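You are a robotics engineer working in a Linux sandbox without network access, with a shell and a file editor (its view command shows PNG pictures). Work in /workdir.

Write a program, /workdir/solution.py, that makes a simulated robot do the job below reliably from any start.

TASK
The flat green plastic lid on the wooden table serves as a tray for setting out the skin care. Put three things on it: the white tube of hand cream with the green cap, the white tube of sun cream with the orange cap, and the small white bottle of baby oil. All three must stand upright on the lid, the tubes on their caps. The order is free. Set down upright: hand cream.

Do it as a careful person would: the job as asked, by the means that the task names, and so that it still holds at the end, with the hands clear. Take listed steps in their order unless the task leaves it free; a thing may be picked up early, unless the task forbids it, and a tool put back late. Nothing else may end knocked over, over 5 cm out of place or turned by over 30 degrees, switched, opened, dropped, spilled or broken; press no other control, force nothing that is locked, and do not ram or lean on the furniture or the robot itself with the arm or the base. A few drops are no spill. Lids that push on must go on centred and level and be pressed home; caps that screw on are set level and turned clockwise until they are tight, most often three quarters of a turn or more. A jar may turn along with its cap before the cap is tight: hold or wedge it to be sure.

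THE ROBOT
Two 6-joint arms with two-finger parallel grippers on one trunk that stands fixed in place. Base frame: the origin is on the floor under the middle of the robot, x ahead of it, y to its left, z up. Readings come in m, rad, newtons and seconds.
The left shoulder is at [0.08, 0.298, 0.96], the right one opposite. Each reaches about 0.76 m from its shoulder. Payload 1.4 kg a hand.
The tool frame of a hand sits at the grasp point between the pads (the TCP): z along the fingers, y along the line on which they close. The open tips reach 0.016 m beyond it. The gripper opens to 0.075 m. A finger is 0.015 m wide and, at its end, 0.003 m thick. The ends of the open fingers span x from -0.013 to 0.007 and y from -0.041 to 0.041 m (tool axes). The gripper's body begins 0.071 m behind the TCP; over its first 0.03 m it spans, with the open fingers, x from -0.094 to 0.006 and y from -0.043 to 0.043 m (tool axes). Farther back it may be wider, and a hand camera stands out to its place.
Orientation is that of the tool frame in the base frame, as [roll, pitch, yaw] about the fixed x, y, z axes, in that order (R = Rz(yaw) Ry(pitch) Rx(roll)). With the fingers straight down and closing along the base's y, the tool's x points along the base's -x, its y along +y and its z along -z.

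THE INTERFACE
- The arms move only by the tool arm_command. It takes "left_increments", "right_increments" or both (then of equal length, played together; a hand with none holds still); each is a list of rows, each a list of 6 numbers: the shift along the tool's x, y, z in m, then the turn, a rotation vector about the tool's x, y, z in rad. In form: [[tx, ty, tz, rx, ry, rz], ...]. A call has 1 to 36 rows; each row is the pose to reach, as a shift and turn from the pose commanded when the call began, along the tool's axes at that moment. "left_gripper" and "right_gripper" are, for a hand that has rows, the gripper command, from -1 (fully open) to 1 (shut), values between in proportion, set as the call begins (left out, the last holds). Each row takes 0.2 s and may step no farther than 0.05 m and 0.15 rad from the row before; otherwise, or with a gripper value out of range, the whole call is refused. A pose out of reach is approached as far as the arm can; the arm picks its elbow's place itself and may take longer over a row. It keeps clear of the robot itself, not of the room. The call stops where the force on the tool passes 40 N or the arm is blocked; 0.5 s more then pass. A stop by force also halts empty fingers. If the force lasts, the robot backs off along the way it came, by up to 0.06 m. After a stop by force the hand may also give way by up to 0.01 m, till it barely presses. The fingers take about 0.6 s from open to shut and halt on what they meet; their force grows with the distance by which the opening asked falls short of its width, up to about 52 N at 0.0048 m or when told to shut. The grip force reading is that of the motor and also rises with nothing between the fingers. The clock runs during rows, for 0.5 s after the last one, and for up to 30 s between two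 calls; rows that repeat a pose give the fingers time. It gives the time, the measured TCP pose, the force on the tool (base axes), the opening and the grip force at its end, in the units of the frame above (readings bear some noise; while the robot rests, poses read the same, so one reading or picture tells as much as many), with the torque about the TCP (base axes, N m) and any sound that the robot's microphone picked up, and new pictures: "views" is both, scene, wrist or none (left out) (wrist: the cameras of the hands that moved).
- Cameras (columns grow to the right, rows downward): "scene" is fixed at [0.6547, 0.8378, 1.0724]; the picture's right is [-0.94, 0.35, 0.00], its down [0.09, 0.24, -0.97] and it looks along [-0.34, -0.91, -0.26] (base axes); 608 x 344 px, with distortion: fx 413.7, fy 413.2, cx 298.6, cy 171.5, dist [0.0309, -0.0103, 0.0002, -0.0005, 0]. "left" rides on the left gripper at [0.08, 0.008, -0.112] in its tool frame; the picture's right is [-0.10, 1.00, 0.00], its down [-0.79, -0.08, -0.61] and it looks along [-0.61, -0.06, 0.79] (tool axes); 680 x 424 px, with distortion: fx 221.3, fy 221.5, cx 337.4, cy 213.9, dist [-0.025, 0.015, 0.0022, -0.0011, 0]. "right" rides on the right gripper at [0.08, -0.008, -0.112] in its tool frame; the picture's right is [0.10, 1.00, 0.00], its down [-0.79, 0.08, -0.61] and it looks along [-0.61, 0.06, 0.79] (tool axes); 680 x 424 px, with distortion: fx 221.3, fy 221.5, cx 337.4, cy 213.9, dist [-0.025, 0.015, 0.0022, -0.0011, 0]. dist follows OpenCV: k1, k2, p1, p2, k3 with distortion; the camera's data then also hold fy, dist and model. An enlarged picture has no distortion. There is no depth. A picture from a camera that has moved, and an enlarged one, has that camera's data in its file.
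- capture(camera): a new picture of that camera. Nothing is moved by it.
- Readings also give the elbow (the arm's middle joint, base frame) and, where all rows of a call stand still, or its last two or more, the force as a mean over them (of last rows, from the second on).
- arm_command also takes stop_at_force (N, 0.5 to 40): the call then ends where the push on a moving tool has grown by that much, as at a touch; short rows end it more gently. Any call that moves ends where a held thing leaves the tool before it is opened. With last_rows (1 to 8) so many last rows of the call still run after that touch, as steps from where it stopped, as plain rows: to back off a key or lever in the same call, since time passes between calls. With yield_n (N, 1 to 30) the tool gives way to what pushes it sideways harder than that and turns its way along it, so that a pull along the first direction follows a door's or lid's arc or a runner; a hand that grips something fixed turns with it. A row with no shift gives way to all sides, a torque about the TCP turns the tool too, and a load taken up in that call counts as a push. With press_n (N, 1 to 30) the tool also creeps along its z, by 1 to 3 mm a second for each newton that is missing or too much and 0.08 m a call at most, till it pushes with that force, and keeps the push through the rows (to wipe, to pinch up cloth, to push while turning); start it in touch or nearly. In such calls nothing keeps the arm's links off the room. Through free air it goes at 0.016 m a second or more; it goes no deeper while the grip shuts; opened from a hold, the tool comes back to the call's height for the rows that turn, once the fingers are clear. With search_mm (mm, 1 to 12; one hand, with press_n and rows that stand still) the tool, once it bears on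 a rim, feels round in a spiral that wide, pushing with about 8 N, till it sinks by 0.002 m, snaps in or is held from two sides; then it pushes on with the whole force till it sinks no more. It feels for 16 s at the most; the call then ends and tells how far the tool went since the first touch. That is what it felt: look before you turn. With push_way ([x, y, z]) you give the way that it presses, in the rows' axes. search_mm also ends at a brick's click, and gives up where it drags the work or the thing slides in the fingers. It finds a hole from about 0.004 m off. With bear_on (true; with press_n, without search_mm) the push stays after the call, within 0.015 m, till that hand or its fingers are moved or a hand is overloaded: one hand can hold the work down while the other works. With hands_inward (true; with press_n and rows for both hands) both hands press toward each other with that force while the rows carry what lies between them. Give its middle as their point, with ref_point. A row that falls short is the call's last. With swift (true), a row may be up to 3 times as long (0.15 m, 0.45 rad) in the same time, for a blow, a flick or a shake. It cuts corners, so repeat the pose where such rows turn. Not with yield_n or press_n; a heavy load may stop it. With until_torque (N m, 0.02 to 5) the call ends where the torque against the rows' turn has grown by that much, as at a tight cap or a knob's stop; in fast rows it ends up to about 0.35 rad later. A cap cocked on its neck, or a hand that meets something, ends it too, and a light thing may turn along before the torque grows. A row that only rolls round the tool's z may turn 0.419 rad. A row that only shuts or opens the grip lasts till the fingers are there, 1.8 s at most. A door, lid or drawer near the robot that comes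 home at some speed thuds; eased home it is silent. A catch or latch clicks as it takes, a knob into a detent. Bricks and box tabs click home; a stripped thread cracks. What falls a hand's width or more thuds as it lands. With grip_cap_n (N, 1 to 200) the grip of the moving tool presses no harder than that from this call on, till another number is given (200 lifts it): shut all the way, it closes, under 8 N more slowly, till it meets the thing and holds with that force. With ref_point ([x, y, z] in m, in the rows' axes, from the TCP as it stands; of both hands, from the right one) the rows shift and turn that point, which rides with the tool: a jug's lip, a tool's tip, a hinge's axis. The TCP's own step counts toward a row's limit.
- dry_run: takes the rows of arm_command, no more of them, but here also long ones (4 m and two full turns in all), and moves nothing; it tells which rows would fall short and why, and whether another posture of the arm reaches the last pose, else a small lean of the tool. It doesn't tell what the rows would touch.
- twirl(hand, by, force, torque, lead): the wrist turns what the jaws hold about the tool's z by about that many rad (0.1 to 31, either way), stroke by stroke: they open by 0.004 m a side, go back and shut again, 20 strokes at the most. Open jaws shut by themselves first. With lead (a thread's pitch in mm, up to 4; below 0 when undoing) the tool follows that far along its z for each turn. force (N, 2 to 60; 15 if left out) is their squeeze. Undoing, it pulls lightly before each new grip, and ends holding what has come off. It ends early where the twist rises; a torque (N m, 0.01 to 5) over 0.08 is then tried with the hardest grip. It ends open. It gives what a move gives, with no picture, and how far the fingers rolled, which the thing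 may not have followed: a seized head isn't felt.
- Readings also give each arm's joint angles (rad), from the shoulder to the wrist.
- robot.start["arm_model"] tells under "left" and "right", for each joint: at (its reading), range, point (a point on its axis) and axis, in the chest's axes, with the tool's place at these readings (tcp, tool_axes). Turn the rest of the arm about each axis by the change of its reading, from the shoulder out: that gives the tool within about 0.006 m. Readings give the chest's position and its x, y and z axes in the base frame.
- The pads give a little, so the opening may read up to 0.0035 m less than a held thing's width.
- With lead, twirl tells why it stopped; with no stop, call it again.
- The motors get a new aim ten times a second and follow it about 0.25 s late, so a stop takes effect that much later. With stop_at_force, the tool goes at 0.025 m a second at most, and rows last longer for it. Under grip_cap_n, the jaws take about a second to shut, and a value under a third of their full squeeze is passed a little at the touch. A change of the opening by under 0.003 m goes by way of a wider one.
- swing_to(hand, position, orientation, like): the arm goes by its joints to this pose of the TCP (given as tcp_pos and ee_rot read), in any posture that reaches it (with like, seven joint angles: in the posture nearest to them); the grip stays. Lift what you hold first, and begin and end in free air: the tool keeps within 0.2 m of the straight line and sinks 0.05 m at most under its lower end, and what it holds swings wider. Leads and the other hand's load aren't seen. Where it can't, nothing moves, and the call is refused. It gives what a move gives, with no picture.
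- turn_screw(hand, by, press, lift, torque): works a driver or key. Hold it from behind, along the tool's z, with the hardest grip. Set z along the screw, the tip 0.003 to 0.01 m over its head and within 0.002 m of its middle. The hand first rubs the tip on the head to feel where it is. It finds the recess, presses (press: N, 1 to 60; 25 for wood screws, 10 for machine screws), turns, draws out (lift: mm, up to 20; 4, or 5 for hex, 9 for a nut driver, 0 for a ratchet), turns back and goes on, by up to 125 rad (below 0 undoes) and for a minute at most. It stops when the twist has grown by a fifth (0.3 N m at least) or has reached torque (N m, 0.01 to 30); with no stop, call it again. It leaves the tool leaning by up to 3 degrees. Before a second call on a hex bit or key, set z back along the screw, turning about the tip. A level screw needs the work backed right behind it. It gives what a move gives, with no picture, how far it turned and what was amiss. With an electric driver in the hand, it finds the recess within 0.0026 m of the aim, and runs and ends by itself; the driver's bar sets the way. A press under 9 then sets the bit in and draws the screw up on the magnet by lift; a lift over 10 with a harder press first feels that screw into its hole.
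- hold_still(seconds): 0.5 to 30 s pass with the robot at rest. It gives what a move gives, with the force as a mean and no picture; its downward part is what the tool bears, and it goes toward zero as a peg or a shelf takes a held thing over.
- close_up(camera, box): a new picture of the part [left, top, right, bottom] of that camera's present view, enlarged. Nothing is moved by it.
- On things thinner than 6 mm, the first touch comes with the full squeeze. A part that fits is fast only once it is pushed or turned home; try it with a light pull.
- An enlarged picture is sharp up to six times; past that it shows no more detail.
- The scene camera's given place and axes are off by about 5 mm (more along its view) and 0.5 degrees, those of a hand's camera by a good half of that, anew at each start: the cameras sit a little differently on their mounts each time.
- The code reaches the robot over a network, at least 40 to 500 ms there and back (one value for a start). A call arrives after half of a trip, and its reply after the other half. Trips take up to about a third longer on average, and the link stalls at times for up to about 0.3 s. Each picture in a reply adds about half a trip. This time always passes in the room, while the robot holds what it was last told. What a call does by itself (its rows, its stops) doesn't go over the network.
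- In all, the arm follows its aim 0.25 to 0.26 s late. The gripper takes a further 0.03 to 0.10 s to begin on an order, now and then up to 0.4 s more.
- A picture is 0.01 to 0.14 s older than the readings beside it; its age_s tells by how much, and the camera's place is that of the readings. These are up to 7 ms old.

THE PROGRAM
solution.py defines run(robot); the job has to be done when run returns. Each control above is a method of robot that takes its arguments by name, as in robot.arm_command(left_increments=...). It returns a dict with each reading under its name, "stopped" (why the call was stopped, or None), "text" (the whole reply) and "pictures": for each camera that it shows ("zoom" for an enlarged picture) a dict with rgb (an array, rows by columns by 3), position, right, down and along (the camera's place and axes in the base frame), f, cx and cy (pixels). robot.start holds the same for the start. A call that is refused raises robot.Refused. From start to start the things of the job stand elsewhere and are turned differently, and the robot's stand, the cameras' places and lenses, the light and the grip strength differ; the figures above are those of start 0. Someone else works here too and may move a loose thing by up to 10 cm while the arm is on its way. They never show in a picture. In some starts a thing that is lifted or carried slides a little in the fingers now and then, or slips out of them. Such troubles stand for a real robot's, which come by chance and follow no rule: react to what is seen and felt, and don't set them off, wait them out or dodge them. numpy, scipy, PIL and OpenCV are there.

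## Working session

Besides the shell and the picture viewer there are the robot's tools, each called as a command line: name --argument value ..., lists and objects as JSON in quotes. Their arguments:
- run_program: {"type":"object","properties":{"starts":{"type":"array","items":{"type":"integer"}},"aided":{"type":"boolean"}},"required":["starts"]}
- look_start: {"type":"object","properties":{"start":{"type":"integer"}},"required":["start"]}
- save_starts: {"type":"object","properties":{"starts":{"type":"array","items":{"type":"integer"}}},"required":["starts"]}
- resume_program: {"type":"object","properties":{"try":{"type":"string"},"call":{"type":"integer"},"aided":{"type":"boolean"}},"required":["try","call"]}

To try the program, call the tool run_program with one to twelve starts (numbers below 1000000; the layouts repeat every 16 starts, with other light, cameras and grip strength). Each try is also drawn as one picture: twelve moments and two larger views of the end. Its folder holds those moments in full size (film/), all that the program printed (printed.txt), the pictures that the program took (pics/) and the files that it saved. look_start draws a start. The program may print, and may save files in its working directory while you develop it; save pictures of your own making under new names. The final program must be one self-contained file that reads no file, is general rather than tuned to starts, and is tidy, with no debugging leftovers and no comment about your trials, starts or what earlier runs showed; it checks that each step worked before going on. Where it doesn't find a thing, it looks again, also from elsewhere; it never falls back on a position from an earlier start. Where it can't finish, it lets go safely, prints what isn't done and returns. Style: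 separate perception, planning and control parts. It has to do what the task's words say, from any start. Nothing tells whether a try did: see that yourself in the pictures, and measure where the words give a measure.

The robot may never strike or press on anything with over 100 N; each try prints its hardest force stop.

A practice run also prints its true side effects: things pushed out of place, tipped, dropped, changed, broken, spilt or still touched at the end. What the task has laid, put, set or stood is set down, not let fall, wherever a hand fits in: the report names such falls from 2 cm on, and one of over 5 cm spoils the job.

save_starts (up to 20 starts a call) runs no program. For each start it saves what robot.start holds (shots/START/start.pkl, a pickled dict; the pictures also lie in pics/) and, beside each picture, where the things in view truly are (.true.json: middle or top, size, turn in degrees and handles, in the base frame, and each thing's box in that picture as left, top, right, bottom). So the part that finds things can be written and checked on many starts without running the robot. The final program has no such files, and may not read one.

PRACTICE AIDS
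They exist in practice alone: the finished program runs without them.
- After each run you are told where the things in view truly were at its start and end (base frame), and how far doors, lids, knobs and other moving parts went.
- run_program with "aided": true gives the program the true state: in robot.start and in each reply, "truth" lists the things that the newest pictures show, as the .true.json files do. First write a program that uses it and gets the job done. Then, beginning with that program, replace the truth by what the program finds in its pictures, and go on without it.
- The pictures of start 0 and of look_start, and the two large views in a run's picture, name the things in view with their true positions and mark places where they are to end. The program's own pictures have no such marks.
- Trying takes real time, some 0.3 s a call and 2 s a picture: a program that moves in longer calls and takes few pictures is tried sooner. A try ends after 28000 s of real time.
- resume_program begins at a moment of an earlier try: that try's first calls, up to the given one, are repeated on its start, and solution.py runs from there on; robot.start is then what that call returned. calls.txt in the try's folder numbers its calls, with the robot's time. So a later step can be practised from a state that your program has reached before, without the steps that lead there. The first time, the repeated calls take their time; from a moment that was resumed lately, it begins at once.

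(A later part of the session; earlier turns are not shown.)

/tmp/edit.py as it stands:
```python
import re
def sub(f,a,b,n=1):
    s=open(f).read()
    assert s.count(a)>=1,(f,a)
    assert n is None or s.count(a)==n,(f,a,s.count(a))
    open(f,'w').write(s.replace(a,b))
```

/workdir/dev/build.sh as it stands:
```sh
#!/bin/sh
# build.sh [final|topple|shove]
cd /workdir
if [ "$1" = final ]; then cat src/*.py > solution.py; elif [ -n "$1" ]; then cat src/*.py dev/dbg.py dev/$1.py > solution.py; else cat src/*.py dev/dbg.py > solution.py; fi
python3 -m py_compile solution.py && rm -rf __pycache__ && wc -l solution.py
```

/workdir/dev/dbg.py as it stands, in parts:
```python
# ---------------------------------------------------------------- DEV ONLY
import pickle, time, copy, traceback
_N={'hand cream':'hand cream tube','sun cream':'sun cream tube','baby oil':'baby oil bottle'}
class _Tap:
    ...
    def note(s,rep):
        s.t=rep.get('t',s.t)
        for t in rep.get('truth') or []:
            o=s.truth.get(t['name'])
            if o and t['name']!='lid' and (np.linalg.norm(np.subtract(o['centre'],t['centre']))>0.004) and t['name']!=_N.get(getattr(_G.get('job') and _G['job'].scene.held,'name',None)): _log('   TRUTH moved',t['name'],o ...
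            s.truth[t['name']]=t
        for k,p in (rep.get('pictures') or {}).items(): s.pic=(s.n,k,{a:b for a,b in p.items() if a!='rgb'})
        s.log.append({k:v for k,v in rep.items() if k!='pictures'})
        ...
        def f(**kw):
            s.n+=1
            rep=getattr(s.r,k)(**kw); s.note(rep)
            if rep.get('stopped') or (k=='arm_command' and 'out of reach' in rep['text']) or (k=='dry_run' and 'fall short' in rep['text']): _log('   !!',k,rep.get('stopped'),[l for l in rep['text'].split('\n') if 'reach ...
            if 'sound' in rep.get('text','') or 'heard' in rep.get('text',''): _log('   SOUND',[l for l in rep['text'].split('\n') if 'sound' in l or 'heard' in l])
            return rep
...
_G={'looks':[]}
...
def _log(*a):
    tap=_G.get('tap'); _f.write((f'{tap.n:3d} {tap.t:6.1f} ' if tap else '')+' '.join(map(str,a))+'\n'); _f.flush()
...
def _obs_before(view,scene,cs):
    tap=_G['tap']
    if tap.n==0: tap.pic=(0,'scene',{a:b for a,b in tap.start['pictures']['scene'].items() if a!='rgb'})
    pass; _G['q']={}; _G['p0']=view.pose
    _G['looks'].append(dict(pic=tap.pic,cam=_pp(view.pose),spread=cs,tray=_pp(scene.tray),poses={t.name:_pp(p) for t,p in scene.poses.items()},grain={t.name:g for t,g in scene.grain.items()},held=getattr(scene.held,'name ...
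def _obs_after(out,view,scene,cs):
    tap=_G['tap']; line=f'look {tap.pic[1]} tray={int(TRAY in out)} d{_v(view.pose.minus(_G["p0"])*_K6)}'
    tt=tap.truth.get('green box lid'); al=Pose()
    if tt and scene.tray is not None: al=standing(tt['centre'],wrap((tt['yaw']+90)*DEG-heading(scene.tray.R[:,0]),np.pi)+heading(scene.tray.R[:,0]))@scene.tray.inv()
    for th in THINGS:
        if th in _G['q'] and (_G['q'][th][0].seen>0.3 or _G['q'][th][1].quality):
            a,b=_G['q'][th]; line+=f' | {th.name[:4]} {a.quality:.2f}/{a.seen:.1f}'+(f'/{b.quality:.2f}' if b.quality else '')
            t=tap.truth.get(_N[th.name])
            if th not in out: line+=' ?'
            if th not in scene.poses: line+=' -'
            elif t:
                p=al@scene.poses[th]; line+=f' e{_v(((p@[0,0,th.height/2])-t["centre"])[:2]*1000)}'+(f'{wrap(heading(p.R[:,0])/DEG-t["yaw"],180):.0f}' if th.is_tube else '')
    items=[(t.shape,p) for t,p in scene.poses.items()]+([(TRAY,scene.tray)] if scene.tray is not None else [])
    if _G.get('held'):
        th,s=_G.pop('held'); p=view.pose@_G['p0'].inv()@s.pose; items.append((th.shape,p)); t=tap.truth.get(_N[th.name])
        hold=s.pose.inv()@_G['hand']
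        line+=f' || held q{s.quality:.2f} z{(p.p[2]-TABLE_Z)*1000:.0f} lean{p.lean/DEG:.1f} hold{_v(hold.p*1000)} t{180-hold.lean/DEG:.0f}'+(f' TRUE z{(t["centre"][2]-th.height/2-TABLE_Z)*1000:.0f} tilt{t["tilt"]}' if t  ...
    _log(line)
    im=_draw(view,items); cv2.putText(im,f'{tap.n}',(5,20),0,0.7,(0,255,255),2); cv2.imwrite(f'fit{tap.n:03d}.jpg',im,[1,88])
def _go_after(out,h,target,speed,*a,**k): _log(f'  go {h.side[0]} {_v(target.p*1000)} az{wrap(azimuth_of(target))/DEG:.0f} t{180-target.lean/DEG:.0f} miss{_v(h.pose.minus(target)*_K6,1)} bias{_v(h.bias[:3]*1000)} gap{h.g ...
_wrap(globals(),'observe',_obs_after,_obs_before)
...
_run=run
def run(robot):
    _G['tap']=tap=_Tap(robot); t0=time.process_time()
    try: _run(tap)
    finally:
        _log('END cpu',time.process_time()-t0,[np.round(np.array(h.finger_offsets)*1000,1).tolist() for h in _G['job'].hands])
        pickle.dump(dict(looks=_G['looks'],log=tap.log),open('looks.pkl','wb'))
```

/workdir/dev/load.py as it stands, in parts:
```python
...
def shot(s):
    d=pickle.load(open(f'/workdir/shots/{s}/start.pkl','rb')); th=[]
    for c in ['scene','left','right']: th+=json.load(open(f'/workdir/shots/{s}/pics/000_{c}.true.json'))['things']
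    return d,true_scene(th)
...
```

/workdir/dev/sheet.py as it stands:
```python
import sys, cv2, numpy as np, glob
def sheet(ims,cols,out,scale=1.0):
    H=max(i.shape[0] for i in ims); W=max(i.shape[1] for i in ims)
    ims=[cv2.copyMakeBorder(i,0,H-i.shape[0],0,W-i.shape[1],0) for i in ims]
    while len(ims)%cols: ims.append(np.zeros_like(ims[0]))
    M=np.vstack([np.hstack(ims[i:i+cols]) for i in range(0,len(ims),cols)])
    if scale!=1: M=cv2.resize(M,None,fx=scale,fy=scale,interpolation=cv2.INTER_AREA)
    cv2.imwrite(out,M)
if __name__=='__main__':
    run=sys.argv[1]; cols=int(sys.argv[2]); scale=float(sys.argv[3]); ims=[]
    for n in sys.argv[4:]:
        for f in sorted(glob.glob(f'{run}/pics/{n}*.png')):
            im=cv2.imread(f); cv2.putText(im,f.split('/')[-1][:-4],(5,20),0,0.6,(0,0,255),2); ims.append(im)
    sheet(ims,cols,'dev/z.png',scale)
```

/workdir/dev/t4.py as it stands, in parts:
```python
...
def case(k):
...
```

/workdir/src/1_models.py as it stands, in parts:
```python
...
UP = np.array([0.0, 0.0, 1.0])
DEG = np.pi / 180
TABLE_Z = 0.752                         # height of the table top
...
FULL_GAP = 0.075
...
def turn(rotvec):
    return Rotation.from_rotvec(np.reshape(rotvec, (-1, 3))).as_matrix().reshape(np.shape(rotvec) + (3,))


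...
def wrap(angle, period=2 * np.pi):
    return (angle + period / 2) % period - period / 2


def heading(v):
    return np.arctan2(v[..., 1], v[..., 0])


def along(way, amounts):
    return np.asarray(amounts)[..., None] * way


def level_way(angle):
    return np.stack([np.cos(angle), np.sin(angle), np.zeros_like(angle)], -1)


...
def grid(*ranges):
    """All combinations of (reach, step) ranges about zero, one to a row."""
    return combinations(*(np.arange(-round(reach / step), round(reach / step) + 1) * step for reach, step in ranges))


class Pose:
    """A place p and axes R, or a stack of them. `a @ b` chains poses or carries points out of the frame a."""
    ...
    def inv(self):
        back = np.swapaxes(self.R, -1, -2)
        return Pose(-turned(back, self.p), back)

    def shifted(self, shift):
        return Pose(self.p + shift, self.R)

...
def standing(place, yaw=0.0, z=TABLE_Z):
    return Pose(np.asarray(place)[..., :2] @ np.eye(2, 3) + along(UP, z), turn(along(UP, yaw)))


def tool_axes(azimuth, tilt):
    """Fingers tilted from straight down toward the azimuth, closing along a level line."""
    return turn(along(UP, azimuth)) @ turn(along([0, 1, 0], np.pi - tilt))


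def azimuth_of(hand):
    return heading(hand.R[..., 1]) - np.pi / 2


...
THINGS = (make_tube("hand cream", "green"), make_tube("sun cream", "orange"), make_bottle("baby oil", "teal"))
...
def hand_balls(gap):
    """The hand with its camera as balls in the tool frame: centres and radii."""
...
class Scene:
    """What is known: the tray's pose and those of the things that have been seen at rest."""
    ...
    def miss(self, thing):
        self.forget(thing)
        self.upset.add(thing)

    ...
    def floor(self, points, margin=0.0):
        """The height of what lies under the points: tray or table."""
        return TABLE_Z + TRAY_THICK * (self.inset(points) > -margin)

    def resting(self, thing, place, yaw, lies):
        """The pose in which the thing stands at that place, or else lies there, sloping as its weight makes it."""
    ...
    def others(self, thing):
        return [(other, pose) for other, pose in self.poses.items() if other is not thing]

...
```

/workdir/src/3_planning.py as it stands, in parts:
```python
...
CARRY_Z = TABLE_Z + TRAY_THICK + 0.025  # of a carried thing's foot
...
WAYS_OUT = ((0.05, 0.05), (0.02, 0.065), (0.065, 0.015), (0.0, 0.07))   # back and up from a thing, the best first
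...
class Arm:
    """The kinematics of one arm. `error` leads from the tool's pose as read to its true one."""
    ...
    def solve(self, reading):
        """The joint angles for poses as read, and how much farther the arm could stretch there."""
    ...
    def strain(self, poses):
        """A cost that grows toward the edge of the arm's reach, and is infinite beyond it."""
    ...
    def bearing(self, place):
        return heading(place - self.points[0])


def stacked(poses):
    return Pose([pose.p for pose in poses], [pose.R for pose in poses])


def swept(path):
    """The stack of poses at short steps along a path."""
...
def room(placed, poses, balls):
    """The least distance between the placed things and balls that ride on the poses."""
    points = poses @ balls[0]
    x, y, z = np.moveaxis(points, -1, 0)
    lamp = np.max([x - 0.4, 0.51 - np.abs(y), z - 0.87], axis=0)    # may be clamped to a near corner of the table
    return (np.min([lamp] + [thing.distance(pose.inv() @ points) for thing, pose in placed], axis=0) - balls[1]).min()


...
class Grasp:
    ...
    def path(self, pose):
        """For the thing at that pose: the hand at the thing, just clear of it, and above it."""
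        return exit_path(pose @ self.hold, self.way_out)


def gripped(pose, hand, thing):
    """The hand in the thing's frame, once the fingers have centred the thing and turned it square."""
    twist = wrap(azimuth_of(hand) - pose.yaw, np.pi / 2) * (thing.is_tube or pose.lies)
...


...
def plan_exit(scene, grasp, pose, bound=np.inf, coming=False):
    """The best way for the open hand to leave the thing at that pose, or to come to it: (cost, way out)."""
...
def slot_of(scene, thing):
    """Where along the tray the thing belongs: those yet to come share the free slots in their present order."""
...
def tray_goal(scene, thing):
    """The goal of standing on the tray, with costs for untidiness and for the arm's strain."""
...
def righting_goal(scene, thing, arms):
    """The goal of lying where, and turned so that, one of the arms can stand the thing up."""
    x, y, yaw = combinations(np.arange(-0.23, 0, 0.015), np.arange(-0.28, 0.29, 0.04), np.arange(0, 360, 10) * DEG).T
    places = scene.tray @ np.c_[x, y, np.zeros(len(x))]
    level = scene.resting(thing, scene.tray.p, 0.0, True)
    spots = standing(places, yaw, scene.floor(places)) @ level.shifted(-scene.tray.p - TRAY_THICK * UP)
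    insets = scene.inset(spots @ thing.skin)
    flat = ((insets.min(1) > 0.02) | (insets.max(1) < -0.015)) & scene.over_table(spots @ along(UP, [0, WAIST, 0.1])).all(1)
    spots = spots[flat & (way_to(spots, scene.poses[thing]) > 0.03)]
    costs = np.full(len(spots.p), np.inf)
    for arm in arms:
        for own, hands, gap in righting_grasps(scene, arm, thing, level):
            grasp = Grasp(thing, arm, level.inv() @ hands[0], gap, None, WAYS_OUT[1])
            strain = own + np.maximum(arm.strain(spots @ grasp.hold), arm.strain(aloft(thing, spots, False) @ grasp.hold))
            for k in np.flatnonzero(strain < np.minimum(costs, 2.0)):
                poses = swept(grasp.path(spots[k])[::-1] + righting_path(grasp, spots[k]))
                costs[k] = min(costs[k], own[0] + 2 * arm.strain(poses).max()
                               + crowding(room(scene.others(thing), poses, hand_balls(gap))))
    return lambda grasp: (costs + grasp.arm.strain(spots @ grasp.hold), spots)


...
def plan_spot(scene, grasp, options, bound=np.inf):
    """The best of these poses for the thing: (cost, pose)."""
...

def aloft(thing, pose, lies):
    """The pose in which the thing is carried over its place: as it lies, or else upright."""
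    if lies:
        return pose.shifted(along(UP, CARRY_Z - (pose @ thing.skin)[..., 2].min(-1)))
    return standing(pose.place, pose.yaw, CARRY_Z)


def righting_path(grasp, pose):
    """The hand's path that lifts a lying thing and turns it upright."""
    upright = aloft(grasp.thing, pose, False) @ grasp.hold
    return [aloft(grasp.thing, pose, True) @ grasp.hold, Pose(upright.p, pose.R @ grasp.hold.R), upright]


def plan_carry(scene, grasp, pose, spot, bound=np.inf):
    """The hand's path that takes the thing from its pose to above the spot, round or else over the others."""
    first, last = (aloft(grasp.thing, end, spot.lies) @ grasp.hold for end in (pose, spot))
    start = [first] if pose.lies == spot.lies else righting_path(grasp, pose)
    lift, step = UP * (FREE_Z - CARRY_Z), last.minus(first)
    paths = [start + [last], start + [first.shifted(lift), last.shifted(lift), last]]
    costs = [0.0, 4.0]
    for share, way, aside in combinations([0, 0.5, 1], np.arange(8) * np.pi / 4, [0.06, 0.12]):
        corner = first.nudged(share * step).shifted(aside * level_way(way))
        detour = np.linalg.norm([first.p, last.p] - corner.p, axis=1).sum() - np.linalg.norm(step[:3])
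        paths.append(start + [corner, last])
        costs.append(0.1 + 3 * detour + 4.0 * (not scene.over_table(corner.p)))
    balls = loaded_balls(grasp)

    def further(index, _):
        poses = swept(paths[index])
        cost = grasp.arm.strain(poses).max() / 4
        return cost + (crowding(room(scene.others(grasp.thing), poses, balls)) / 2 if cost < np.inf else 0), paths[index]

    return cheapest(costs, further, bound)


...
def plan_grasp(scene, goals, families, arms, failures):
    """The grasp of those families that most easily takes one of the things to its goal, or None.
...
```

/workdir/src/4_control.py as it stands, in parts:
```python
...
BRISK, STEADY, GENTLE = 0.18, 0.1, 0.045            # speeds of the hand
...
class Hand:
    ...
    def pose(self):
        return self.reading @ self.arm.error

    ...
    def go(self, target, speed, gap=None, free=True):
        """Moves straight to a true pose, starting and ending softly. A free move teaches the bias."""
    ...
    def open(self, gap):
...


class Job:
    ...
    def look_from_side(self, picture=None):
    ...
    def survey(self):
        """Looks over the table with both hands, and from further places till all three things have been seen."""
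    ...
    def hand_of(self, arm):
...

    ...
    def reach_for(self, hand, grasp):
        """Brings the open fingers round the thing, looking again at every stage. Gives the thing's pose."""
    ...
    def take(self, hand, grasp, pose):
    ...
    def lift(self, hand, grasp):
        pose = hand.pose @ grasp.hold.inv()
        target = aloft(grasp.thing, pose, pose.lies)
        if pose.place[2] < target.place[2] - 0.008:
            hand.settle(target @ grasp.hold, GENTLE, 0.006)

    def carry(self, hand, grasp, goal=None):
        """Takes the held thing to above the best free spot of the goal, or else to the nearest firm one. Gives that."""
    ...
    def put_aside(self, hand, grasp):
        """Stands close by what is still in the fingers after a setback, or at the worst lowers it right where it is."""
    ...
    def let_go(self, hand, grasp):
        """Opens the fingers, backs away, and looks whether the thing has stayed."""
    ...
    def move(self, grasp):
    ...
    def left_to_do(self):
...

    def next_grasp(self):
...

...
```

```bash
cd /workdir && export OMP_NUM_THREADS=1 OPENBLAS_NUM_THREADS=1; cat > /tmp/d.py <<'E'
exec(open('/workdir/dev/t4.py').read().split("if __name__")[0])
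_pm=plan_move
def plan_move(S,arms,f):
    g=_pm(S,arms,f)
    if g is None:
        th=[t for t in S.poses if S.poses[t].lies][0]; p=S.poses[th]
        print('  others',[np.round(q.p[:2],2).tolist() for t,q in S.others(th)],'table',np.round(S.table,2).tolist())
        for fam,goal in ((righting_grasps,tray_goal(S,th)),(lying_grasps,righting_goal(S,th,arms))):
            n=[0]*5
            for arm in arms:
                for own,hands,gap in fam(S,arm,th,p):
                    n[0]+=1
                    if not np.isfinite(arm.strain(hands)[0]): continue
                    n[1]+=1; g=Grasp(th,arm,p.inv()@hands[0],gap,goal)
                    if not np.isfinite(plan_exit(S,g,p,coming=True)[0]): continue
                    n[2]+=1; g.hold=gripped(p,hands[0],th)
                    if not np.isfinite(goal(g)[0].min(initial=np.inf)): continue
                    n[3]+=1; c,spot=plan_spot(S,g,goal(g))
                    n[4]+=spot is not None
            print('  ',fam.__name__,n,[np.isfinite(c.cell_contents).sum() for c in goal.__closure__ if isinstance(c.cell_contents,np.ndarray)][:1])
        return None
    return g
for k in map(int,sys.argv[1:]): print(case(k)[2])
E
timeout 500 python3 /tmp/d.py 2 7 8 12 13 15 17 18
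```

```text
  others [[0.65, 0.2], [0.68, 0.31]] table [[-0.26, -0.27], [0.12, 0.17]]
   righting_grasps [6, 0, 0, 0, 0] [np.int64(385)]
   lying_grasps [470, 0, 0, 0, 0] [np.int64(0)]
  2 hand at[0.75, 0.1] x'0.05 dir  18 l101 NONE 2s
  others [[0.63, -0.08], [0.65, 0.13]] table [[-0.24, -0.19], [0.12, 0.17]]
   righting_grasps [4, 0, 0, 0, 0] [np.int64(385)]
   lying_grasps [452, 206, 129, 0, 0] [np.int64(0)]
  7 sun  at[0.42, -0.05] x'-0.23 dir-126 l101 NONE 5s
  others [[0.64, 0.12], [0.67, 0.22]] table [[-0.33, -0.28], [0.12, 0.17]]
   righting_grasps [4, 2, 2, 2, 2] [np.int64(385)]
   lying_grasps [458, 114, 56, 0, 0] [np.int64(0)]
  8 hand at[0.54, -0.18] x'-0.17 dir -94 l101 NONE 5s
  others [[0.62, 0.02], [0.67, 0.22]] table [[-0.22, -0.26], [0.12, 0.2]]
   righting_grasps [4, 0, 0, 0, 0] [np.int64(385)]
   lying_grasps [452, 117, 69, 0, 0] [np.int64(0)]
 12 sun  at[0.5, -0.02] x'-0.19 dir-108 l101 | other NONE 5s
  others [[0.63, 0.1], [0.65, 0.2]] table [[-0.21, -0.27], [0.12, 0.17]]
   righting_grasps [8, 1, 0, 0, 0] [np.int64(385)]
   lying_grasps [608, 83, 66, 0, 0] [np.int64(0)]
 13 hand at[0.54, -0.06] x'-0.11 dir-141 l105 NONE 5s
  others [[0.6, 0.0], [0.65, 0.21]] table [[-0.25, -0.18], [0.12, 0.17]]
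   righting_grasps [4, 0, 0, 0, 0] [np.int64(385)]
   lying_grasps [454, 166, 105, 0, 0] [np.int64(0)]
 15 sun  at[0.42, 0.12] x'-0.23 dir 116 l101 NONE 6s
  others [[0.63, 0.13], [0.65, 0.24]] table [[-0.28, -0.32], [0.12, 0.17]]
   righting_grasps [8, 0, 0, 0, 0] [np.int64(385)]
   lying_grasps [532, 2, 0, 0, 0] [np.int64(3)]
 17 hand at[0.68, -0.02] x'0.03 dir -32 l101 NONE 3s
  others [[0.65, 0.2], [0.68, 0.31]] table [[-0.26, -0.27], [0.12, 0.17]]
   righting_grasps [0, 0, 0, 0, 0] [np.int64(385)]
   lying_grasps [198, 35, 28, 0, 0] [np.int64(0)]
 18 hand at[0.57, 0.01] x'-0.13 dir 169 l101 NONE 2s
```

```bash
cd /workdir && export OMP_NUM_THREADS=1 OPENBLAS_NUM_THREADS=1; cat > /tmp/m.py <<'E'
exec(open('/workdir/dev/load.py').read())
d,S=shot(8); arm=Arm(d,'left'); th=THINGS[0]; S.tray=standing([2,2]); S.poses={}
for sl in (65,70,75,80):
  print('slant',sl)
  for r in (0.3,0.34,0.38,0.42,0.46,0.5,0.54):
    line=''
    for dirn in range(-150,151,10):
        p=S.resting(th,arm.points[0]+[r,0,0],(dirn+90)*DEG,True)
        g=Grasp(th,arm,Pose([0,0.007,0.075],tool_axes(-np.pi/2,sl*DEG)),0.075,None,WAYS_OUT[1])
        P=g.path(p); R=righting_path(g,p); f=lambda x:np.isfinite(arm.strain(swept(x))).all()
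        line+='.' if not f(P[:1]) else 'l' if not f(P[:1]+R[:2]) else 'r' if not f(R) else 'h' if not f(P) else 'D'
    print(r,line)
for dirn in (-90,90,110):
  p=S.resting(th,arm.points[0]+[0.42,0,0],(dirn+90)*DEG,True); g=Grasp(th,arm,Pose([0,0.007,0.075],tool_axes(-np.pi/2,65*DEG)),0.075,None,WAYS_OUT[1])
  np.set_printoptions(precision=3); print(*arm.solve(stacked(g.path(p)+righting_path(g,p))))
print(arm.limits,arm.lengths,arm.points)
E
timeout 500 python3 /tmp/m.py
```

```text
slant 65
0.3 ..rrrrrrDhhhlllllllhhhDrrrrrr..
0.34 ..rrrrrrhhll.......llhhrrrrrr..
0.38 ..lrrrrhhl...........lhhrrrrl..
0.42 ...rrrrhl.............lhrrrr...
0.46 ...rrrrl...............lrrrr...
0.5 ...rrr...................rrr...
0.54 ...rr.....................rr...
slant 70
0.3 ..rrrrrrDhhhhrlllrhhhhDrrrrrr..
0.34 ..rrrrrrhhhlll...lllhhhrrrrrr..
0.38 ..lrrrrrhhl.........lhhrrrrrl..
0.42 ...rrrrrh.............hrrrrr...
0.46 ...rrrrl...............lrrrr...
0.5 ...rrr..................lrrr...
0.54 ...rr.....................rr...
slant 75
0.3 ..rrrrrrrDhhhrrrrrhhhDrrrrrrr..
0.34 ..lrrrrrrhhhhlllllhhhhrrrrrrl..
0.38 ..lrrrrrhhhl.......lhhhrrrrrl..
0.42 ...rrrrrhl...........lhrrrrr...
0.46 ...rrrrr...............rrrrr...
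0.5 ...rrrl.................lrrr...
0.54 ...rr.....................rr...
slant 80
0.3 ..rrrrrrrDDhrrrrrrrhDDrrrrrrr..
0.34 ..lrrrrrrDhhhrrrrrhhhDrrrrrrl..
0.38 ...rrrrrrhhhlllllllhhhrrrrrr...
0.42 ...rrrrrhhl.........lhhrrrrr...
0.46 ...rrrrrl.............lrrrrr...
0.5 ...rrrr.................rrrr...
0.54 ...rr.....................rr...
[[ 0.325  1.051  1.341  0.979  2.162 -1.176]
 [ 0.282  0.885  1.371  1.085  2.171 -1.227]
 [ 0.269  0.741  1.15   1.441  2.173 -1.243]
 [ 0.325  0.968  1.333  1.069  2.162 -1.176]
 [ 0.292  0.847  1.324  1.177  2.169 -1.215]
 [-0.32   0.992  1.092  1.651  0.535 -2.235]] [0.076 0.08  0.052 0.075 0.074 0.046]
[[-0.325  1.05   1.342  0.978  0.98   1.176]
 [-0.282  0.885  1.372  1.084  0.971  1.227]
 [-0.268  0.741  1.151  1.44   0.968  1.243]
 [-0.325  0.967  1.334  1.068  0.98   1.176]
 [-0.292  0.846  1.325  1.176  0.973  1.215]
 [ 0.32   0.991  1.093  1.651  2.607  2.236]] [0.076 0.08  0.053 0.075 0.074 0.046]
[[-0.344  0.846  1.76   0.532  0.943  1.578]
 [-0.293  0.681  1.745  0.676  0.944  1.64 ]
 [-0.278  0.497  1.539  1.054  0.944  1.659]
 [-0.344  0.749  1.752  0.637  0.943  1.578]
 [-0.305  0.625  1.712  0.773  0.943  1.625]
 [ 0.273  1.454  0.24   2.343  2.399  2.609]] [ 0.142  0.139  0.105  0.14   0.133 -0.011]
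[[-2.583  3.019]
 [-1.536  2.059]
 [ 0.035  3.054]
 [-1.536  1.536]
 [ 0.035  3.107]
 [-2.059  2.059]] [0.264 0.252] [[0.06  0.3   0.919]
 [0.079 0.294 0.96 ]
 [0.152 0.269 1.213]
 [0.39  0.188 1.208]
 [0.428 0.175 1.134]
 [0.391 0.188 1.098]]
```

```bash
cd /workdir && export OMP_NUM_THREADS=1 OPENBLAS_NUM_THREADS=1; cat > /tmp/m.py <<'E'
exec(open('/workdir/dev/load.py').read())
d,S=shot(8); arm=Arm(d,'left'); th=THINGS[0]; S.tray=standing([2,2]); S.poses={}
def rp(g,p,aside):
    up=standing(p.place,g.arm.bearing(p.place)+aside-azimuth_of(g.hold),CARRY_Z)@g.hold
    return [aloft(th,p,True)@g.hold,Pose(up.p,p.R@g.hold.R),up]
for sl in (55,60,65):
  print('slant',sl)
  for r in (0.3,0.34,0.38,0.42,0.46,0.5,0.54):
    lines=[]
    for aside in (0,20,40,60):
      line=''
      for dirn in range(40,151,10):
        p=S.resting(th,arm.points[0]+[r,0,0],(dirn+90)*DEG,True)
        g=Grasp(th,arm,Pose([0,0.007,0.068],tool_axes(-np.pi/2,sl*DEG)),0.075,None,WAYS_OUT[1])
        P=g.path(p); R=rp(g,p,aside*DEG); f=lambda x:np.isfinite(arm.strain(swept(x))).all()
        line+='.' if not f(P[:1]) else 'l' if not f(P[:1]+R[:2]) else 'u' if not f(R[2:]) else 'r' if not f(R) else 'h' if not f(P) else 'D'
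      lines.append(line)
    print(f'{r:.2f}',*lines)
E
timeout 500 python3 /tmp/m.py
```

```text
slant 55
0.30 lluuuuuuuu.. llhhDDDDDD.. llhhDDDDDD.. llhhDDDDDD..
0.34 ..lhhDDDDh.. ..lhhDDDDh.. ..lhhDDDDh.. ..lhhDDDDh..
0.38 ...lhDDDDh.. ...lhDDDDh.. ...lhDDDDh.. ...lhDDDDl..
0.42 ....lhDDD... ....hhDDD... ....hhDDD... ....hhDDD...
0.46 .....hDDD... .....hDDD... .....hDDD... .....hDDD...
0.50 ......hDD... ......hDD... ......hDD... ......hDD...
0.54 .......hD... .......hD... .......hD... .......hD...
slant 60
0.30 luuuuuuuuu.. lhhhDDDDDD.. lhhhDDDDDD.. lhhhDDDDDD..
0.34 .lhhDDDDDh.. .lhhDDDDDh.. .lhhDDDDDh.. .lhhDDDDDh..
0.38 ..lhhDDDDh.. ..lhhDDDDh.. ..lhhDDDDh.. ..lhhDDDDl..
0.42 ....hDDDD... ....hDDDD... ....hDDDD... ....hDDDD...
0.46 .....hDDD... .....hDDD... .....hDDD... .....hDDD...
0.50 ......hDD... ......hDD... ......hDD... ......hDD...
0.54 .......hD... .......hD... .......hD... .......hD...
slant 65
0.30 uuuuuuuuuu.. hhhDDDDDDD.. hhhDDDDDDD.. hhhDDDDDDD..
0.34 llhhDDDDDh.. llhhDDDDDh.. llhhDDDDDh.. llhhDDDDDh..
0.38 ..lhDDDDDh.. ..lhDDDDDh.. ..lhDDDDDl.. ..lhDDDDDl..
0.42 ...lhDDDD... ...lhDDDD... ...lhDDDD... ...lhDDDD...
0.46 ....lhDDD... ....lhDDD... ....lhDDD... ....lhDDD...
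0.50 ......hDD... ......hDD... ......hDD... ......hDD...
0.54 .......hD... .......hD... .......hD... .......hD...
```

```bash
cd /workdir && export OMP_NUM_THREADS=1 OPENBLAS_NUM_THREADS=1; cat > /tmp/e3.py <<'E'
exec(open('/tmp/edit.py').read())
f='src/3_planning.py'
sub(f,'''    """The hand's path that lifts a lying thing and turns it upright."""
    upright = aloft(grasp.thing, pose, False) @ grasp.hold
''','''    """The hand's path that lifts a lying thing and turns it upright, the fingers coming to point about outward."""
    radial = grasp.arm.bearing(pose.place)
    azimuth = radial + 0.25 * wrap(azimuth_of(pose @ grasp.hold) - radial)
    upright = standing(pose.place, azimuth - azimuth_of(grasp.hold), CARRY_Z) @ grasp.hold
''')
sub(f,'''    first, last = (aloft(grasp.thing, end, spot.lies) @ grasp.hold for end in (pose, spot))
    start = [first] if pose.lies == spot.lies else righting_path(grasp, pose)
''','''    start = [aloft(grasp.thing, pose) @ grasp.hold] if pose.lies == spot.lies else righting_path(grasp, pose)
    first, last = start[-1], aloft(grasp.thing, spot) @ grasp.hold
''')
sub(f,'''def aloft(thing, pose, lies):
    """The pose in which the thing is carried over its place: as it lies, or else upright."""
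    if lies:
        return pose.shifted(along(UP, CARRY_Z - (pose @ thing.skin)[..., 2].min(-1)))
''','''def aloft(thing, pose):
    """The pose in which the thing is carried over its place: as it lies, or else upright."""
    if pose.lies:
        return pose.shifted(UP * (CARRY_Z - (pose @ thing.skin)[:, 2].min()))
''')
sub(f,"aloft(grasp.thing, pose, True)","aloft(grasp.thing, pose)")
sub(f,'''            strain = own + np.maximum(arm.strain(spots @ grasp.hold), arm.strain(aloft(thing, spots, False) @ grasp.hold))
            for k in np.flatnonzero(strain < np.minimum(costs, 2.0)):
''','''            for k in np.flatnonzero(own + 2 * arm.strain(spots @ grasp.hold) < costs):
''')
sub('src/4_control.py',"aloft(grasp.thing, pose, pose.lies)","aloft(grasp.thing, pose)")
E
python3 /tmp/e3.py; timeout 550 python3 dev/t4.py 0 32
```

```text
  0 sun  at[0.45, 0.12] x'-0.15 dir   7 l93 | lay l h68 t32 az7 b0 c0.4/0.0 | UP r h67 t-36 az-70 b0 c1.1/0.0 13s
  1 sun  at[0.59, 0.05] x'-0.06 dir-107 l101 | lay r h66 t46 az50 b-15 c0.4/0.0 | UP l h67 t-36 az-140 b0 c0.1/0.0 9s
  2 hand at[0.75, 0.1] x'0.05 dir  18 l101 NONE 5s
  3 hand at[0.51, -0.14] x'-0.14 dir  -5 l101 | lay r h68 t44 az-5 b0 c0.4/0.0 | UP l h67 t-36 az80 b0 c0.2/0.0 7s
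  4 sun  at[0.49, 0.11] x'-0.11 dir 129 l105 | lay l h67 t50 az-51 b-0 c0.4/0.0 | UP l h67 t-36 az80 b0 c0.1/0.0 5s
  5 sun  at[0.52, -0.1] x'-0.13 dir-158 l111 | lay r h67 t46 az22 b-0 c0.4/0.0 | UP r h67 t-36 az130 b0 c0.2/0.0 7s
  6 sun  at[0.56, 0.22] x'-0.04 dir  34 l101 | lay l h45 t24 az34 b0 c0.4/0.1 | UP l h67 t-36 az-100 b0 c0.1/0.0 8s
  7 sun  at[0.42, -0.05] x'-0.23 dir-126 l101 | lay r h68 t46 az54 b-0 c0.4/0.0 | UP r h67 t-36 az140 b0 c0.2/0.0 5s
  8 hand at[0.54, -0.18] x'-0.17 dir -94 l101 | UP r h67 t-36 az-94 b0 c0.1/0.0 0s
  9 baby at[0.71, 0.1] x'0.06 dir  14 l90 | lay l h45 t55 az14 b-15 c1.4/0.0 | UP l h68 t-25 az40 b-15 c0.0/0.0 27s
 10 hand at[0.68, -0.11] x'0.08 dir -15 l105 | lay r h43 t39 az-19 b14 c0.4/0.4 | UP l h67 t-36 az80 b0 c0.5/0.1 6s
 11 baby at[0.46, 0.14] x'-0.24 dir  90 l90 | UP l h68 t-31 az90 b0 c0.0/0.0 0s
 12 sun  at[0.5, -0.02] x'-0.19 dir-108 l101 | lay r h45 t36 az52 b-0 c0.5/0.1 | UP l h67 t-36 az-130 b0 c0.1/0.0 5s
 13 hand at[0.54, -0.06] x'-0.11 dir-141 l105 | lay r h68 t50 az39 b-0 c0.4/0.0 | UP r h67 t-36 az-90 b0 c0.0/0.0 4s
 14 baby at[0.71, 0.18] x'0.06 dir  40 l90 | other | other | lay l h68 t55 az20 b-15 c0.0/0.5 | UP r h68 t-25 az-80 b0 c1.0/0.2 30s
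 15 sun  at[0.42, 0.12] x'-0.23 dir 116 l101 | lay l h68 t46 az-64 b-0 c0.4/0.0 | UP l h67 t-36 az90 b0 c0.1/0.0 6s
 16 hand at[0.56, 0.1] x'-0.04 dir  65 l101 | lay l h43 t36 az-92 b15 c0.4/0.0 | UP l h67 t-36 az-120 b0 c0.1/0.0 14s
 17 hand at[0.68, -0.02] x'0.03 dir -32 l101 NONE 8s
 18 hand at[0.57, 0.01] x'-0.13 dir 169 l101 | lay l h43 t46 az-11 b-0 c0.4/0.0 | UP l h67 t-36 az80 b0 c0.1/0.0 5s
 19 sun  at[0.44, 0.01] x'-0.21 dir-116 l101 | lay l h45 t-24 az64 b-0 c0.4/0.0 | UP l h67 t-36 az-120 b0 c0.1/0.0 9s
 20 sun  at[0.44, 0.05] x'-0.17 dir  76 l101 | UP l h66 t-36 az76 b0 c0.1/0.0 0s
 21 baby at[0.55, 0.1] x'-0.10 dir 129 l95 | lay l h68 t40 az-51 b-0 c0.0/0.0 | UP l h68 t-31 az80 b0 c0.0/0.0 22s
 22 hand at[0.49, -0.03] x'-0.11 dir -18 l101 | lay l h68 t44 az-18 b0 c0.4/0.0 | UP r h67 t-36 az-70 b0 c0.0/0.0 7s
 23 baby at[0.43, 0.16] x'-0.22 dir 142 l90 | lay l h68 t35 az-38 b-0 c0.0/0.0 | UP l h68 t-37 az90 b0 c0.0/0.0 13s
 24 sun  at[0.52, 0.2] x'-0.19 dir 114 l101 | UP l h67 t-36 az114 b0 c0.2/0.2 0s
 25 baby at[0.63, -0.0] x'-0.02 dir -89 l90 | lay l h68 t55 az-69 b15 c2.8/0.0 | UP r h68 t-31 az-80 b0 c0.4/1.2 23s
 26 hand at[0.55, -0.26] x'-0.05 dir  -5 l101 | lay r h68 t44 az-5 b0 c0.4/0.0 | UP l h67 t-36 az80 b0 c0.5/0.1 4s
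 27 baby at[0.6, 0.12] x'-0.10 dir  23 l90 | lay l h68 t35 az23 b0 c0.9/0.0 | UP l h68 t-25 az60 b-15 c0.0/0.0 23s
 28 sun  at[0.59, 0.06] x'-0.10 dir-131 l102 | lay r h67 t47 az29 b-0 c0.4/0.0 | UP l h67 t-36 az-130 b0 c0.1/0.0 3s
 29 hand at[0.46, -0.07] x'-0.19 dir  93 l101 | lay l h68 t46 az-87 b-0 c0.4/0.0 | UP l h66 t-36 az80 b0 c0.2/0.0 4s
 30 baby at[0.48, 0.24] x'-0.17 dir  65 l90 | UP l h68 t-25 az65 b-15 c0.0/0.0 0s
 31 hand at[0.64, -0.07] x'-0.01 dir -66 l110 | other NONE 7s
ok 29 32 direct 5
```

```bash
cd /workdir && cat > dev/topple.py <<'E'


# ---------------------------------------------------------------- DEV ONLY: first let one thing fall over near the tray's edge
def _topple(job):
    rng=np.random.default_rng(int(abs(job.robot.start['pictures']['scene']['f']*1000+job.robot.start['pictures']['left']['cx']*77))); S=job.scene
    job.look_from_side(job.robot.start['pictures']['scene']); job.survey()
    for _ in range(rng.choice([0,0,1,2])):
        with suppress(Setback): job.move(job.next_grasp())
    th=rng.choice(job.left_to_do()); arms={h.arm:h.pose for h in job.hands}
    g=plan_grasp(S,{th:tray_goal(S,th)},upright_grasps,arms,[]) or job.next_grasp(); hand=job.hand_of(g.arm); th=g.thing; slot=slot_of(S,th)
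    want=-0.1215+rng.choice([-0.07,-0.035,0.0,0.02,0.05])
    def goal(g):
        y,a=grid((0.12,0.02),(40*DEG,20*DEG)).T; P=S.tray@np.c_[np.full(len(y),want),y,0*y]
        spots=standing(P,g.arm.bearing(P)+a-azimuth_of(g.hold),S.floor(P,0.02)); return 12*np.abs(y-slot)+a**2+g.arm.strain(spots@g.hold),spots
    pose=job.reach_for(hand,g)
    try:
        job.take(hand,g,pose); spot=job.carry(hand,g,goal)
        for k in range(300):
            a=rng.uniform(-np.pi,np.pi); d=level_way(a); p=Pose(spot.p+0.013*UP,turn(level_way(a+np.pi/2)*(30 if k<200 else 24)*DEG)@spot.R); H=p@g.hold
            fall=np.linspace(spot.p,spot.p+0.17*d,6)+0.02*UP; B=hand_balls(FULL_GAP)
            if np.isfinite(hand.arm.strain(swept([hand.pose,H,H.shifted(0.1*UP)]))).all() and room(S.others(th),swept([H,H.shifted(0.1*UP)]),B)>0.01 and ((H@B[0])[:,2]-B[1]).min()>TABLE_Z+0.022 and room(S.others(th),Pose(),(fall,0.03))>0.005 and (S.tray.inv()@fall[-1])[0]>-0.27: break
        _log('TIP',th.name,'heading',a/DEG,'from',want,k)
        hand.go(H,GENTLE); hand.open(FULL_GAP); hand.go(H.shifted(0.1*UP),GENTLE); S.held=None; S.miss(th)
    except Setback:
        job.put_aside(hand,g); job.let_go(hand,g)
    _log('TOPPLED',_G['tap'].truth[_N[th.name]])
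_job_run=Job.run
def _run2(job):
    with suppress(Setback): _topple(job)
    job.failures.clear(); job.look_from_side=lambda picture=None:Job.look_from_side(job)
    _job_run(job)
Job.run=_run2
E
cat > /tmp/e4.py <<'E'
exec(open('/tmp/edit.py').read())
f='dev/dbg.py'
sub(f,"""(f'{wrap(heading(p.R[:,0])/DEG-t["yaw"],180):.0f}' if th.is_tube else '')""","""(f'{wrap(heading(p.R[:,0])/DEG-t["yaw"],180):.0f}' if th.is_tube else '')+(f' LIES{p.lean/DEG:.0f}/{t["tilt"]}' if p.lies or t['tilt']>5 else '')""")
sub(f,"""z{(p.p[2]-TABLE_Z)*1000:.0f} lean""","""z{((p@[0,0,th.height/2])[2]-th.height/2-TABLE_Z)*1000:.0f} lean""")
sub(f,"""t{180-target.lean/DEG:.0f} miss""","""t{np.arctan2(-target.R[2,0],-target.R[2,2])/DEG:.0f} miss""")
sub(f,"""    try: _run(tap)
""","""    try: _run(tap)
    except Exception: _log(traceback.format_exc()); print('CRASH',traceback.format_exc().splitlines()[-1])
""")
sub(f,"held=getattr(scene.held","upset=[t.name for t in scene.upset],held=getattr(scene.held")
E
python3 /tmp/e4.py && dev/build.sh topple
```

```text
1599 solution.py
```

run_program --starts '[0,1,3,9]' --aided true

```text
start 0: the program ran to its end; ended at 0 s after 0 calls; force stops 0; side effects: none; picture: runs/013_start0/film.png
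truly, at the start (base frame, m): hand cream tube middle [0.489, -0.029, 0.822], turned -13.0 degrees; green box lid middle [0.6, 0.228, 0.759], turned -90.0 degrees; sun cream tube middle [0.358, 0.105, 0.822], turned 57.0 degrees; baby oil bottle middle [0.346, 0.356, 0.818], turned -167.0 degrees; lid middle [0.346, 0.356, 0.879], turned -167.0 degrees; clamp light button middle [0.253, 0.573, 0.846], slid to -0.0 (shut 0.0, open 0.003)
truly, at the end (base frame, m): hand cream tube middle [0.489, -0.029, 0.822], turned -13.0 degrees; green box lid middle [0.6, 0.228, 0.759], turned -90.0 degrees; sun cream tube middle [0.358, 0.105, 0.822], turned 57.0 degrees; baby oil bottle middle [0.346, 0.356, 0.818], turned -167.0 degrees; lid middle [0.346, 0.356, 0.879], turned -167.0 degrees; clamp light button middle [0.253, 0.573, 0.846], slid to -0.0 (shut 0.0, open 0.003)
truly, parts that move: clamp light button slides from 0 (shut) to 3 (open) mm: -0 at the start, -0 to -0 on the way, -0 at the end
CRASH TypeError: 'module' object is not callable. Did you mean: 'copy.copy(...)'?

start 1: the program ran to its end; ended at 0 s after 0 calls; force stops 0; side effects: none; picture: runs/013_start1/film.png
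truly, at the start (base frame, m): hand cream tube middle [0.539, -0.168, 0.822], turned 155.0 degrees; green box lid middle [0.65, 0.133, 0.759], turned -90.0 degrees; sun cream tube middle [0.459, 0.127, 0.822], turned 167.0 degrees; baby oil bottle middle [0.388, 0.264, 0.818], turned -134.0 degrees; lid middle [0.388, 0.264, 0.879], turned -134.0 degrees; clamp light button middle [0.303, 0.523, 0.846], slid to -0.0 (shut 0.0, open 0.003)
truly, at the end (base frame, m): hand cream tube middle [0.539, -0.168, 0.822], turned 155.0 degrees; green box lid middle [0.65, 0.133, 0.759], turned -90.0 degrees; sun cream tube middle [0.459, 0.127, 0.822], turned 167.0 degrees; baby oil bottle middle [0.388, 0.264, 0.818], turned -134.0 degrees; lid middle [0.388, 0.264, 0.879], turned -134.0 degrees; clamp light button middle [0.303, 0.523, 0.846], slid to -0.0 (shut 0.0, open 0.003)
truly, parts that move: clamp light button slides from 0 (shut) to 3 (open) mm: -0 at the start, -0 to -0 on the way, -0 at the end
CRASH TypeError: 'module' object is not callable. Did you mean: 'copy.copy(...)'?

start 3: the program ran to its end; ended at 0 s after 0 calls; force stops 0; side effects: none; picture: runs/013_start3/film.png
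truly, at the start (base frame, m): hand cream tube middle [0.424, -0.137, 0.822], turned -15.0 degrees; green box lid middle [0.65, 0.113, 0.759], turned -90.0 degrees; sun cream tube middle [0.427, 0.083, 0.822], turned 50.0 degrees; baby oil bottle middle [0.454, 0.3, 0.818], turned 116.0 degrees; lid middle [0.454, 0.3, 0.879], turned 116.0 degrees; clamp light button middle [0.303, 0.523, 0.846], slid to -0.0 (shut 0.0, open 0.003)
truly, at the end (base frame, m): hand cream tube middle [0.424, -0.137, 0.822], turned -15.0 degrees; green box lid middle [0.65, 0.113, 0.759], turned -90.0 degrees; sun cream tube middle [0.427, 0.083, 0.822], turned 50.0 degrees; baby oil bottle middle [0.454, 0.3, 0.818], turned 116.0 degrees; lid middle [0.454, 0.3, 0.879], turned 116.0 degrees; clamp light button middle [0.303, 0.523, 0.846], slid to -0.0 (shut 0.0, open 0.003)
truly, parts that move: clamp light button slides from 0 (shut) to 3 (open) mm: -0 at the start, -0 to -0 on the way, -0 at the end
CRASH TypeError: 'module' object is not callable. Did you mean: 'copy.copy(...)'?

start 9: the program ran to its end; ended at 0 s after 0 calls; force stops 0; side effects: none; picture: runs/013_start9/film.png
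truly, at the start (base frame, m): hand cream tube middle [0.413, -0.227, 0.822], turned 27.0 degrees; green box lid middle [0.65, -0.023, 0.759], turned -90.0 degrees; sun cream tube middle [0.394, -0.064, 0.822], turned -116.0 degrees; baby oil bottle middle [0.406, 0.051, 0.818], turned -3.0 degrees; lid middle [0.406, 0.051, 0.879], turned -3.0 degrees
truly, at the end (base frame, m): hand cream tube middle [0.413, -0.227, 0.822], turned 27.0 degrees; green box lid middle [0.65, -0.023, 0.759], turned -90.0 degrees; sun cream tube middle [0.394, -0.064, 0.822], turned -116.0 degrees; baby oil bottle middle [0.406, 0.051, 0.818], turned -3.0 degrees; lid middle [0.406, 0.051, 0.879], turned -3.0 degrees
CRASH TypeError: 'module' object is not callable. Did you mean: 'copy.copy(...)'?
```

```bash
cd /workdir && sed -i 's/^import pickle, time, copy, traceback/import pickle, time, traceback\nfrom copy import deepcopy/; s/copy.deepcopy/deepcopy/' dev/dbg.py && dev/build.sh topple
```

```text
1600 solution.py
```

run_program --starts '[0,1,3]' --aided true

```text
start 0: the program ran to its end; ended at 272 s after 147 calls; force stops 0; side effects: none; picture: runs/014_start0/film.png
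truly, at the start (base frame, m): hand cream tube middle [0.489, -0.029, 0.822], turned -13.0 degrees; green box lid middle [0.6, 0.228, 0.759], turned -90.0 degrees; sun cream tube middle [0.358, 0.105, 0.822], turned 57.0 degrees; baby oil bottle middle [0.346, 0.356, 0.818], turned -167.0 degrees; lid middle [0.346, 0.356, 0.879], turned -167.0 degrees; clamp light button middle [0.253, 0.573, 0.846], slid to -0.0 (shut 0.0, open 0.003)
truly, at the end (base frame, m): hand cream tube middle [0.602, 0.12, 0.835], turned -21.0 degrees; green box lid middle [0.6, 0.228, 0.759], turned -90.0 degrees; sun cream tube middle [0.603, 0.223, 0.835], turned 83.0 degrees; baby oil bottle middle [0.601, 0.333, 0.832], turned 162.0 degrees; clamp light button middle [0.253, 0.573, 0.846], slid to -0.0 (shut 0.0, open 0.003); lid middle [0.601, 0.333, 0.893], turned 162.0 degrees
truly, parts that move: clamp light button slides from 0 (shut) to 3 (open) mm: -0 at the start, -0 to -0 on the way, -0 at the end

start 1: the program ran to its end; ended at 174 s after 109 calls; force stops 0; side effects: none; picture: runs/014_start1/film.png
truly, at the start (base frame, m): hand cream tube middle [0.539, -0.168, 0.822], turned 155.0 degrees; green box lid middle [0.65, 0.133, 0.759], turned -90.0 degrees; sun cream tube middle [0.459, 0.127, 0.822], turned 167.0 degrees; baby oil bottle middle [0.388, 0.264, 0.818], turned -134.0 degrees; lid middle [0.388, 0.264, 0.879], turned -134.0 degrees; clamp light button middle [0.303, 0.523, 0.846], slid to -0.0 (shut 0.0, open 0.003)
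truly, at the end (base frame, m): hand cream tube middle [0.611, 0.033, 0.835], turned -153.0 degrees; green box lid middle [0.65, 0.133, 0.759], turned -90.0 degrees; sun cream tube middle [0.607, 0.133, 0.835], turned 161.0 degrees; baby oil bottle middle [0.631, 0.237, 0.832], turned -123.0 degrees; lid middle [0.631, 0.237, 0.893], turned -123.0 degrees
truly, parts that move: clamp light button slides from 0 (shut) to 3 (open) mm: -0 at the start, -0 to -0 on the way, -0 at the end

start 3: the program ran to its end; ended at 1523 s after 300 calls; force stops 0; side effects: nail remover tipped; picture: runs/014_start3/film.png
truly, at the start (base frame, m): hand cream tube middle [0.424, -0.137, 0.822], turned -15.0 degrees; green box lid middle [0.65, 0.113, 0.759], turned -90.0 degrees; sun cream tube middle [0.427, 0.083, 0.822], turned 50.0 degrees; baby oil bottle middle [0.454, 0.3, 0.818], turned 116.0 degrees; lid middle [0.454, 0.3, 0.879], turned 116.0 degrees; clamp light button middle [0.303, 0.523, 0.846], slid to -0.0 (shut 0.0, open 0.003)
truly, at the end (base frame, m): hand cream tube middle [0.424, -0.137, 0.822], turned -15.0 degrees; green box lid middle [0.65, 0.113, 0.759], turned -90.0 degrees; sun cream tube middle [0.421, 0.082, 0.822], turned 55.0 degrees; baby oil bottle middle [0.44, 0.157, 0.776], turned 56.0 degrees; lid middle [0.491, 0.124, 0.776], turned 56.0 degrees
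truly, parts that move: clamp light button slides from 0 (shut) to 3 (open) mm: -0 at the start, -0 to -0 on the way, -0 at the end
Trying again: the baby oil isn't seen in the hand.
Trying again: the baby oil isn't seen where it should be.
Trying again: the baby oil isn't seen in the hand.
Trying again: the baby oil isn't seen where it should be.
Trying again: the baby oil isn't seen where it should be.
Trying again: the baby oil isn't seen in the hand.
Trying again: the baby oil or its neighbours aren't as they were.
Trying again: the baby oil or its neighbours aren't as they were.
Trying again: the baby oil isn't seen in the hand.
Trying again: the baby oil isn't seen where it should be.
Trying again: the baby oil isn't seen in the hand.
Trying again: the baby oil isn't seen where it should be.
Trying again: the baby oil isn't seen where it should be.
Trying again: the baby oil isn't seen in the hand.
Trying again: the baby oil isn't seen where it should be.
Trying again: the baby oil isn't seen in the hand.
Not done: the hand cream doesn't stand on the tray.
Not done: the sun cream doesn't stand on the tray.
Not done: the baby oil doesn't stand on the tray.
```

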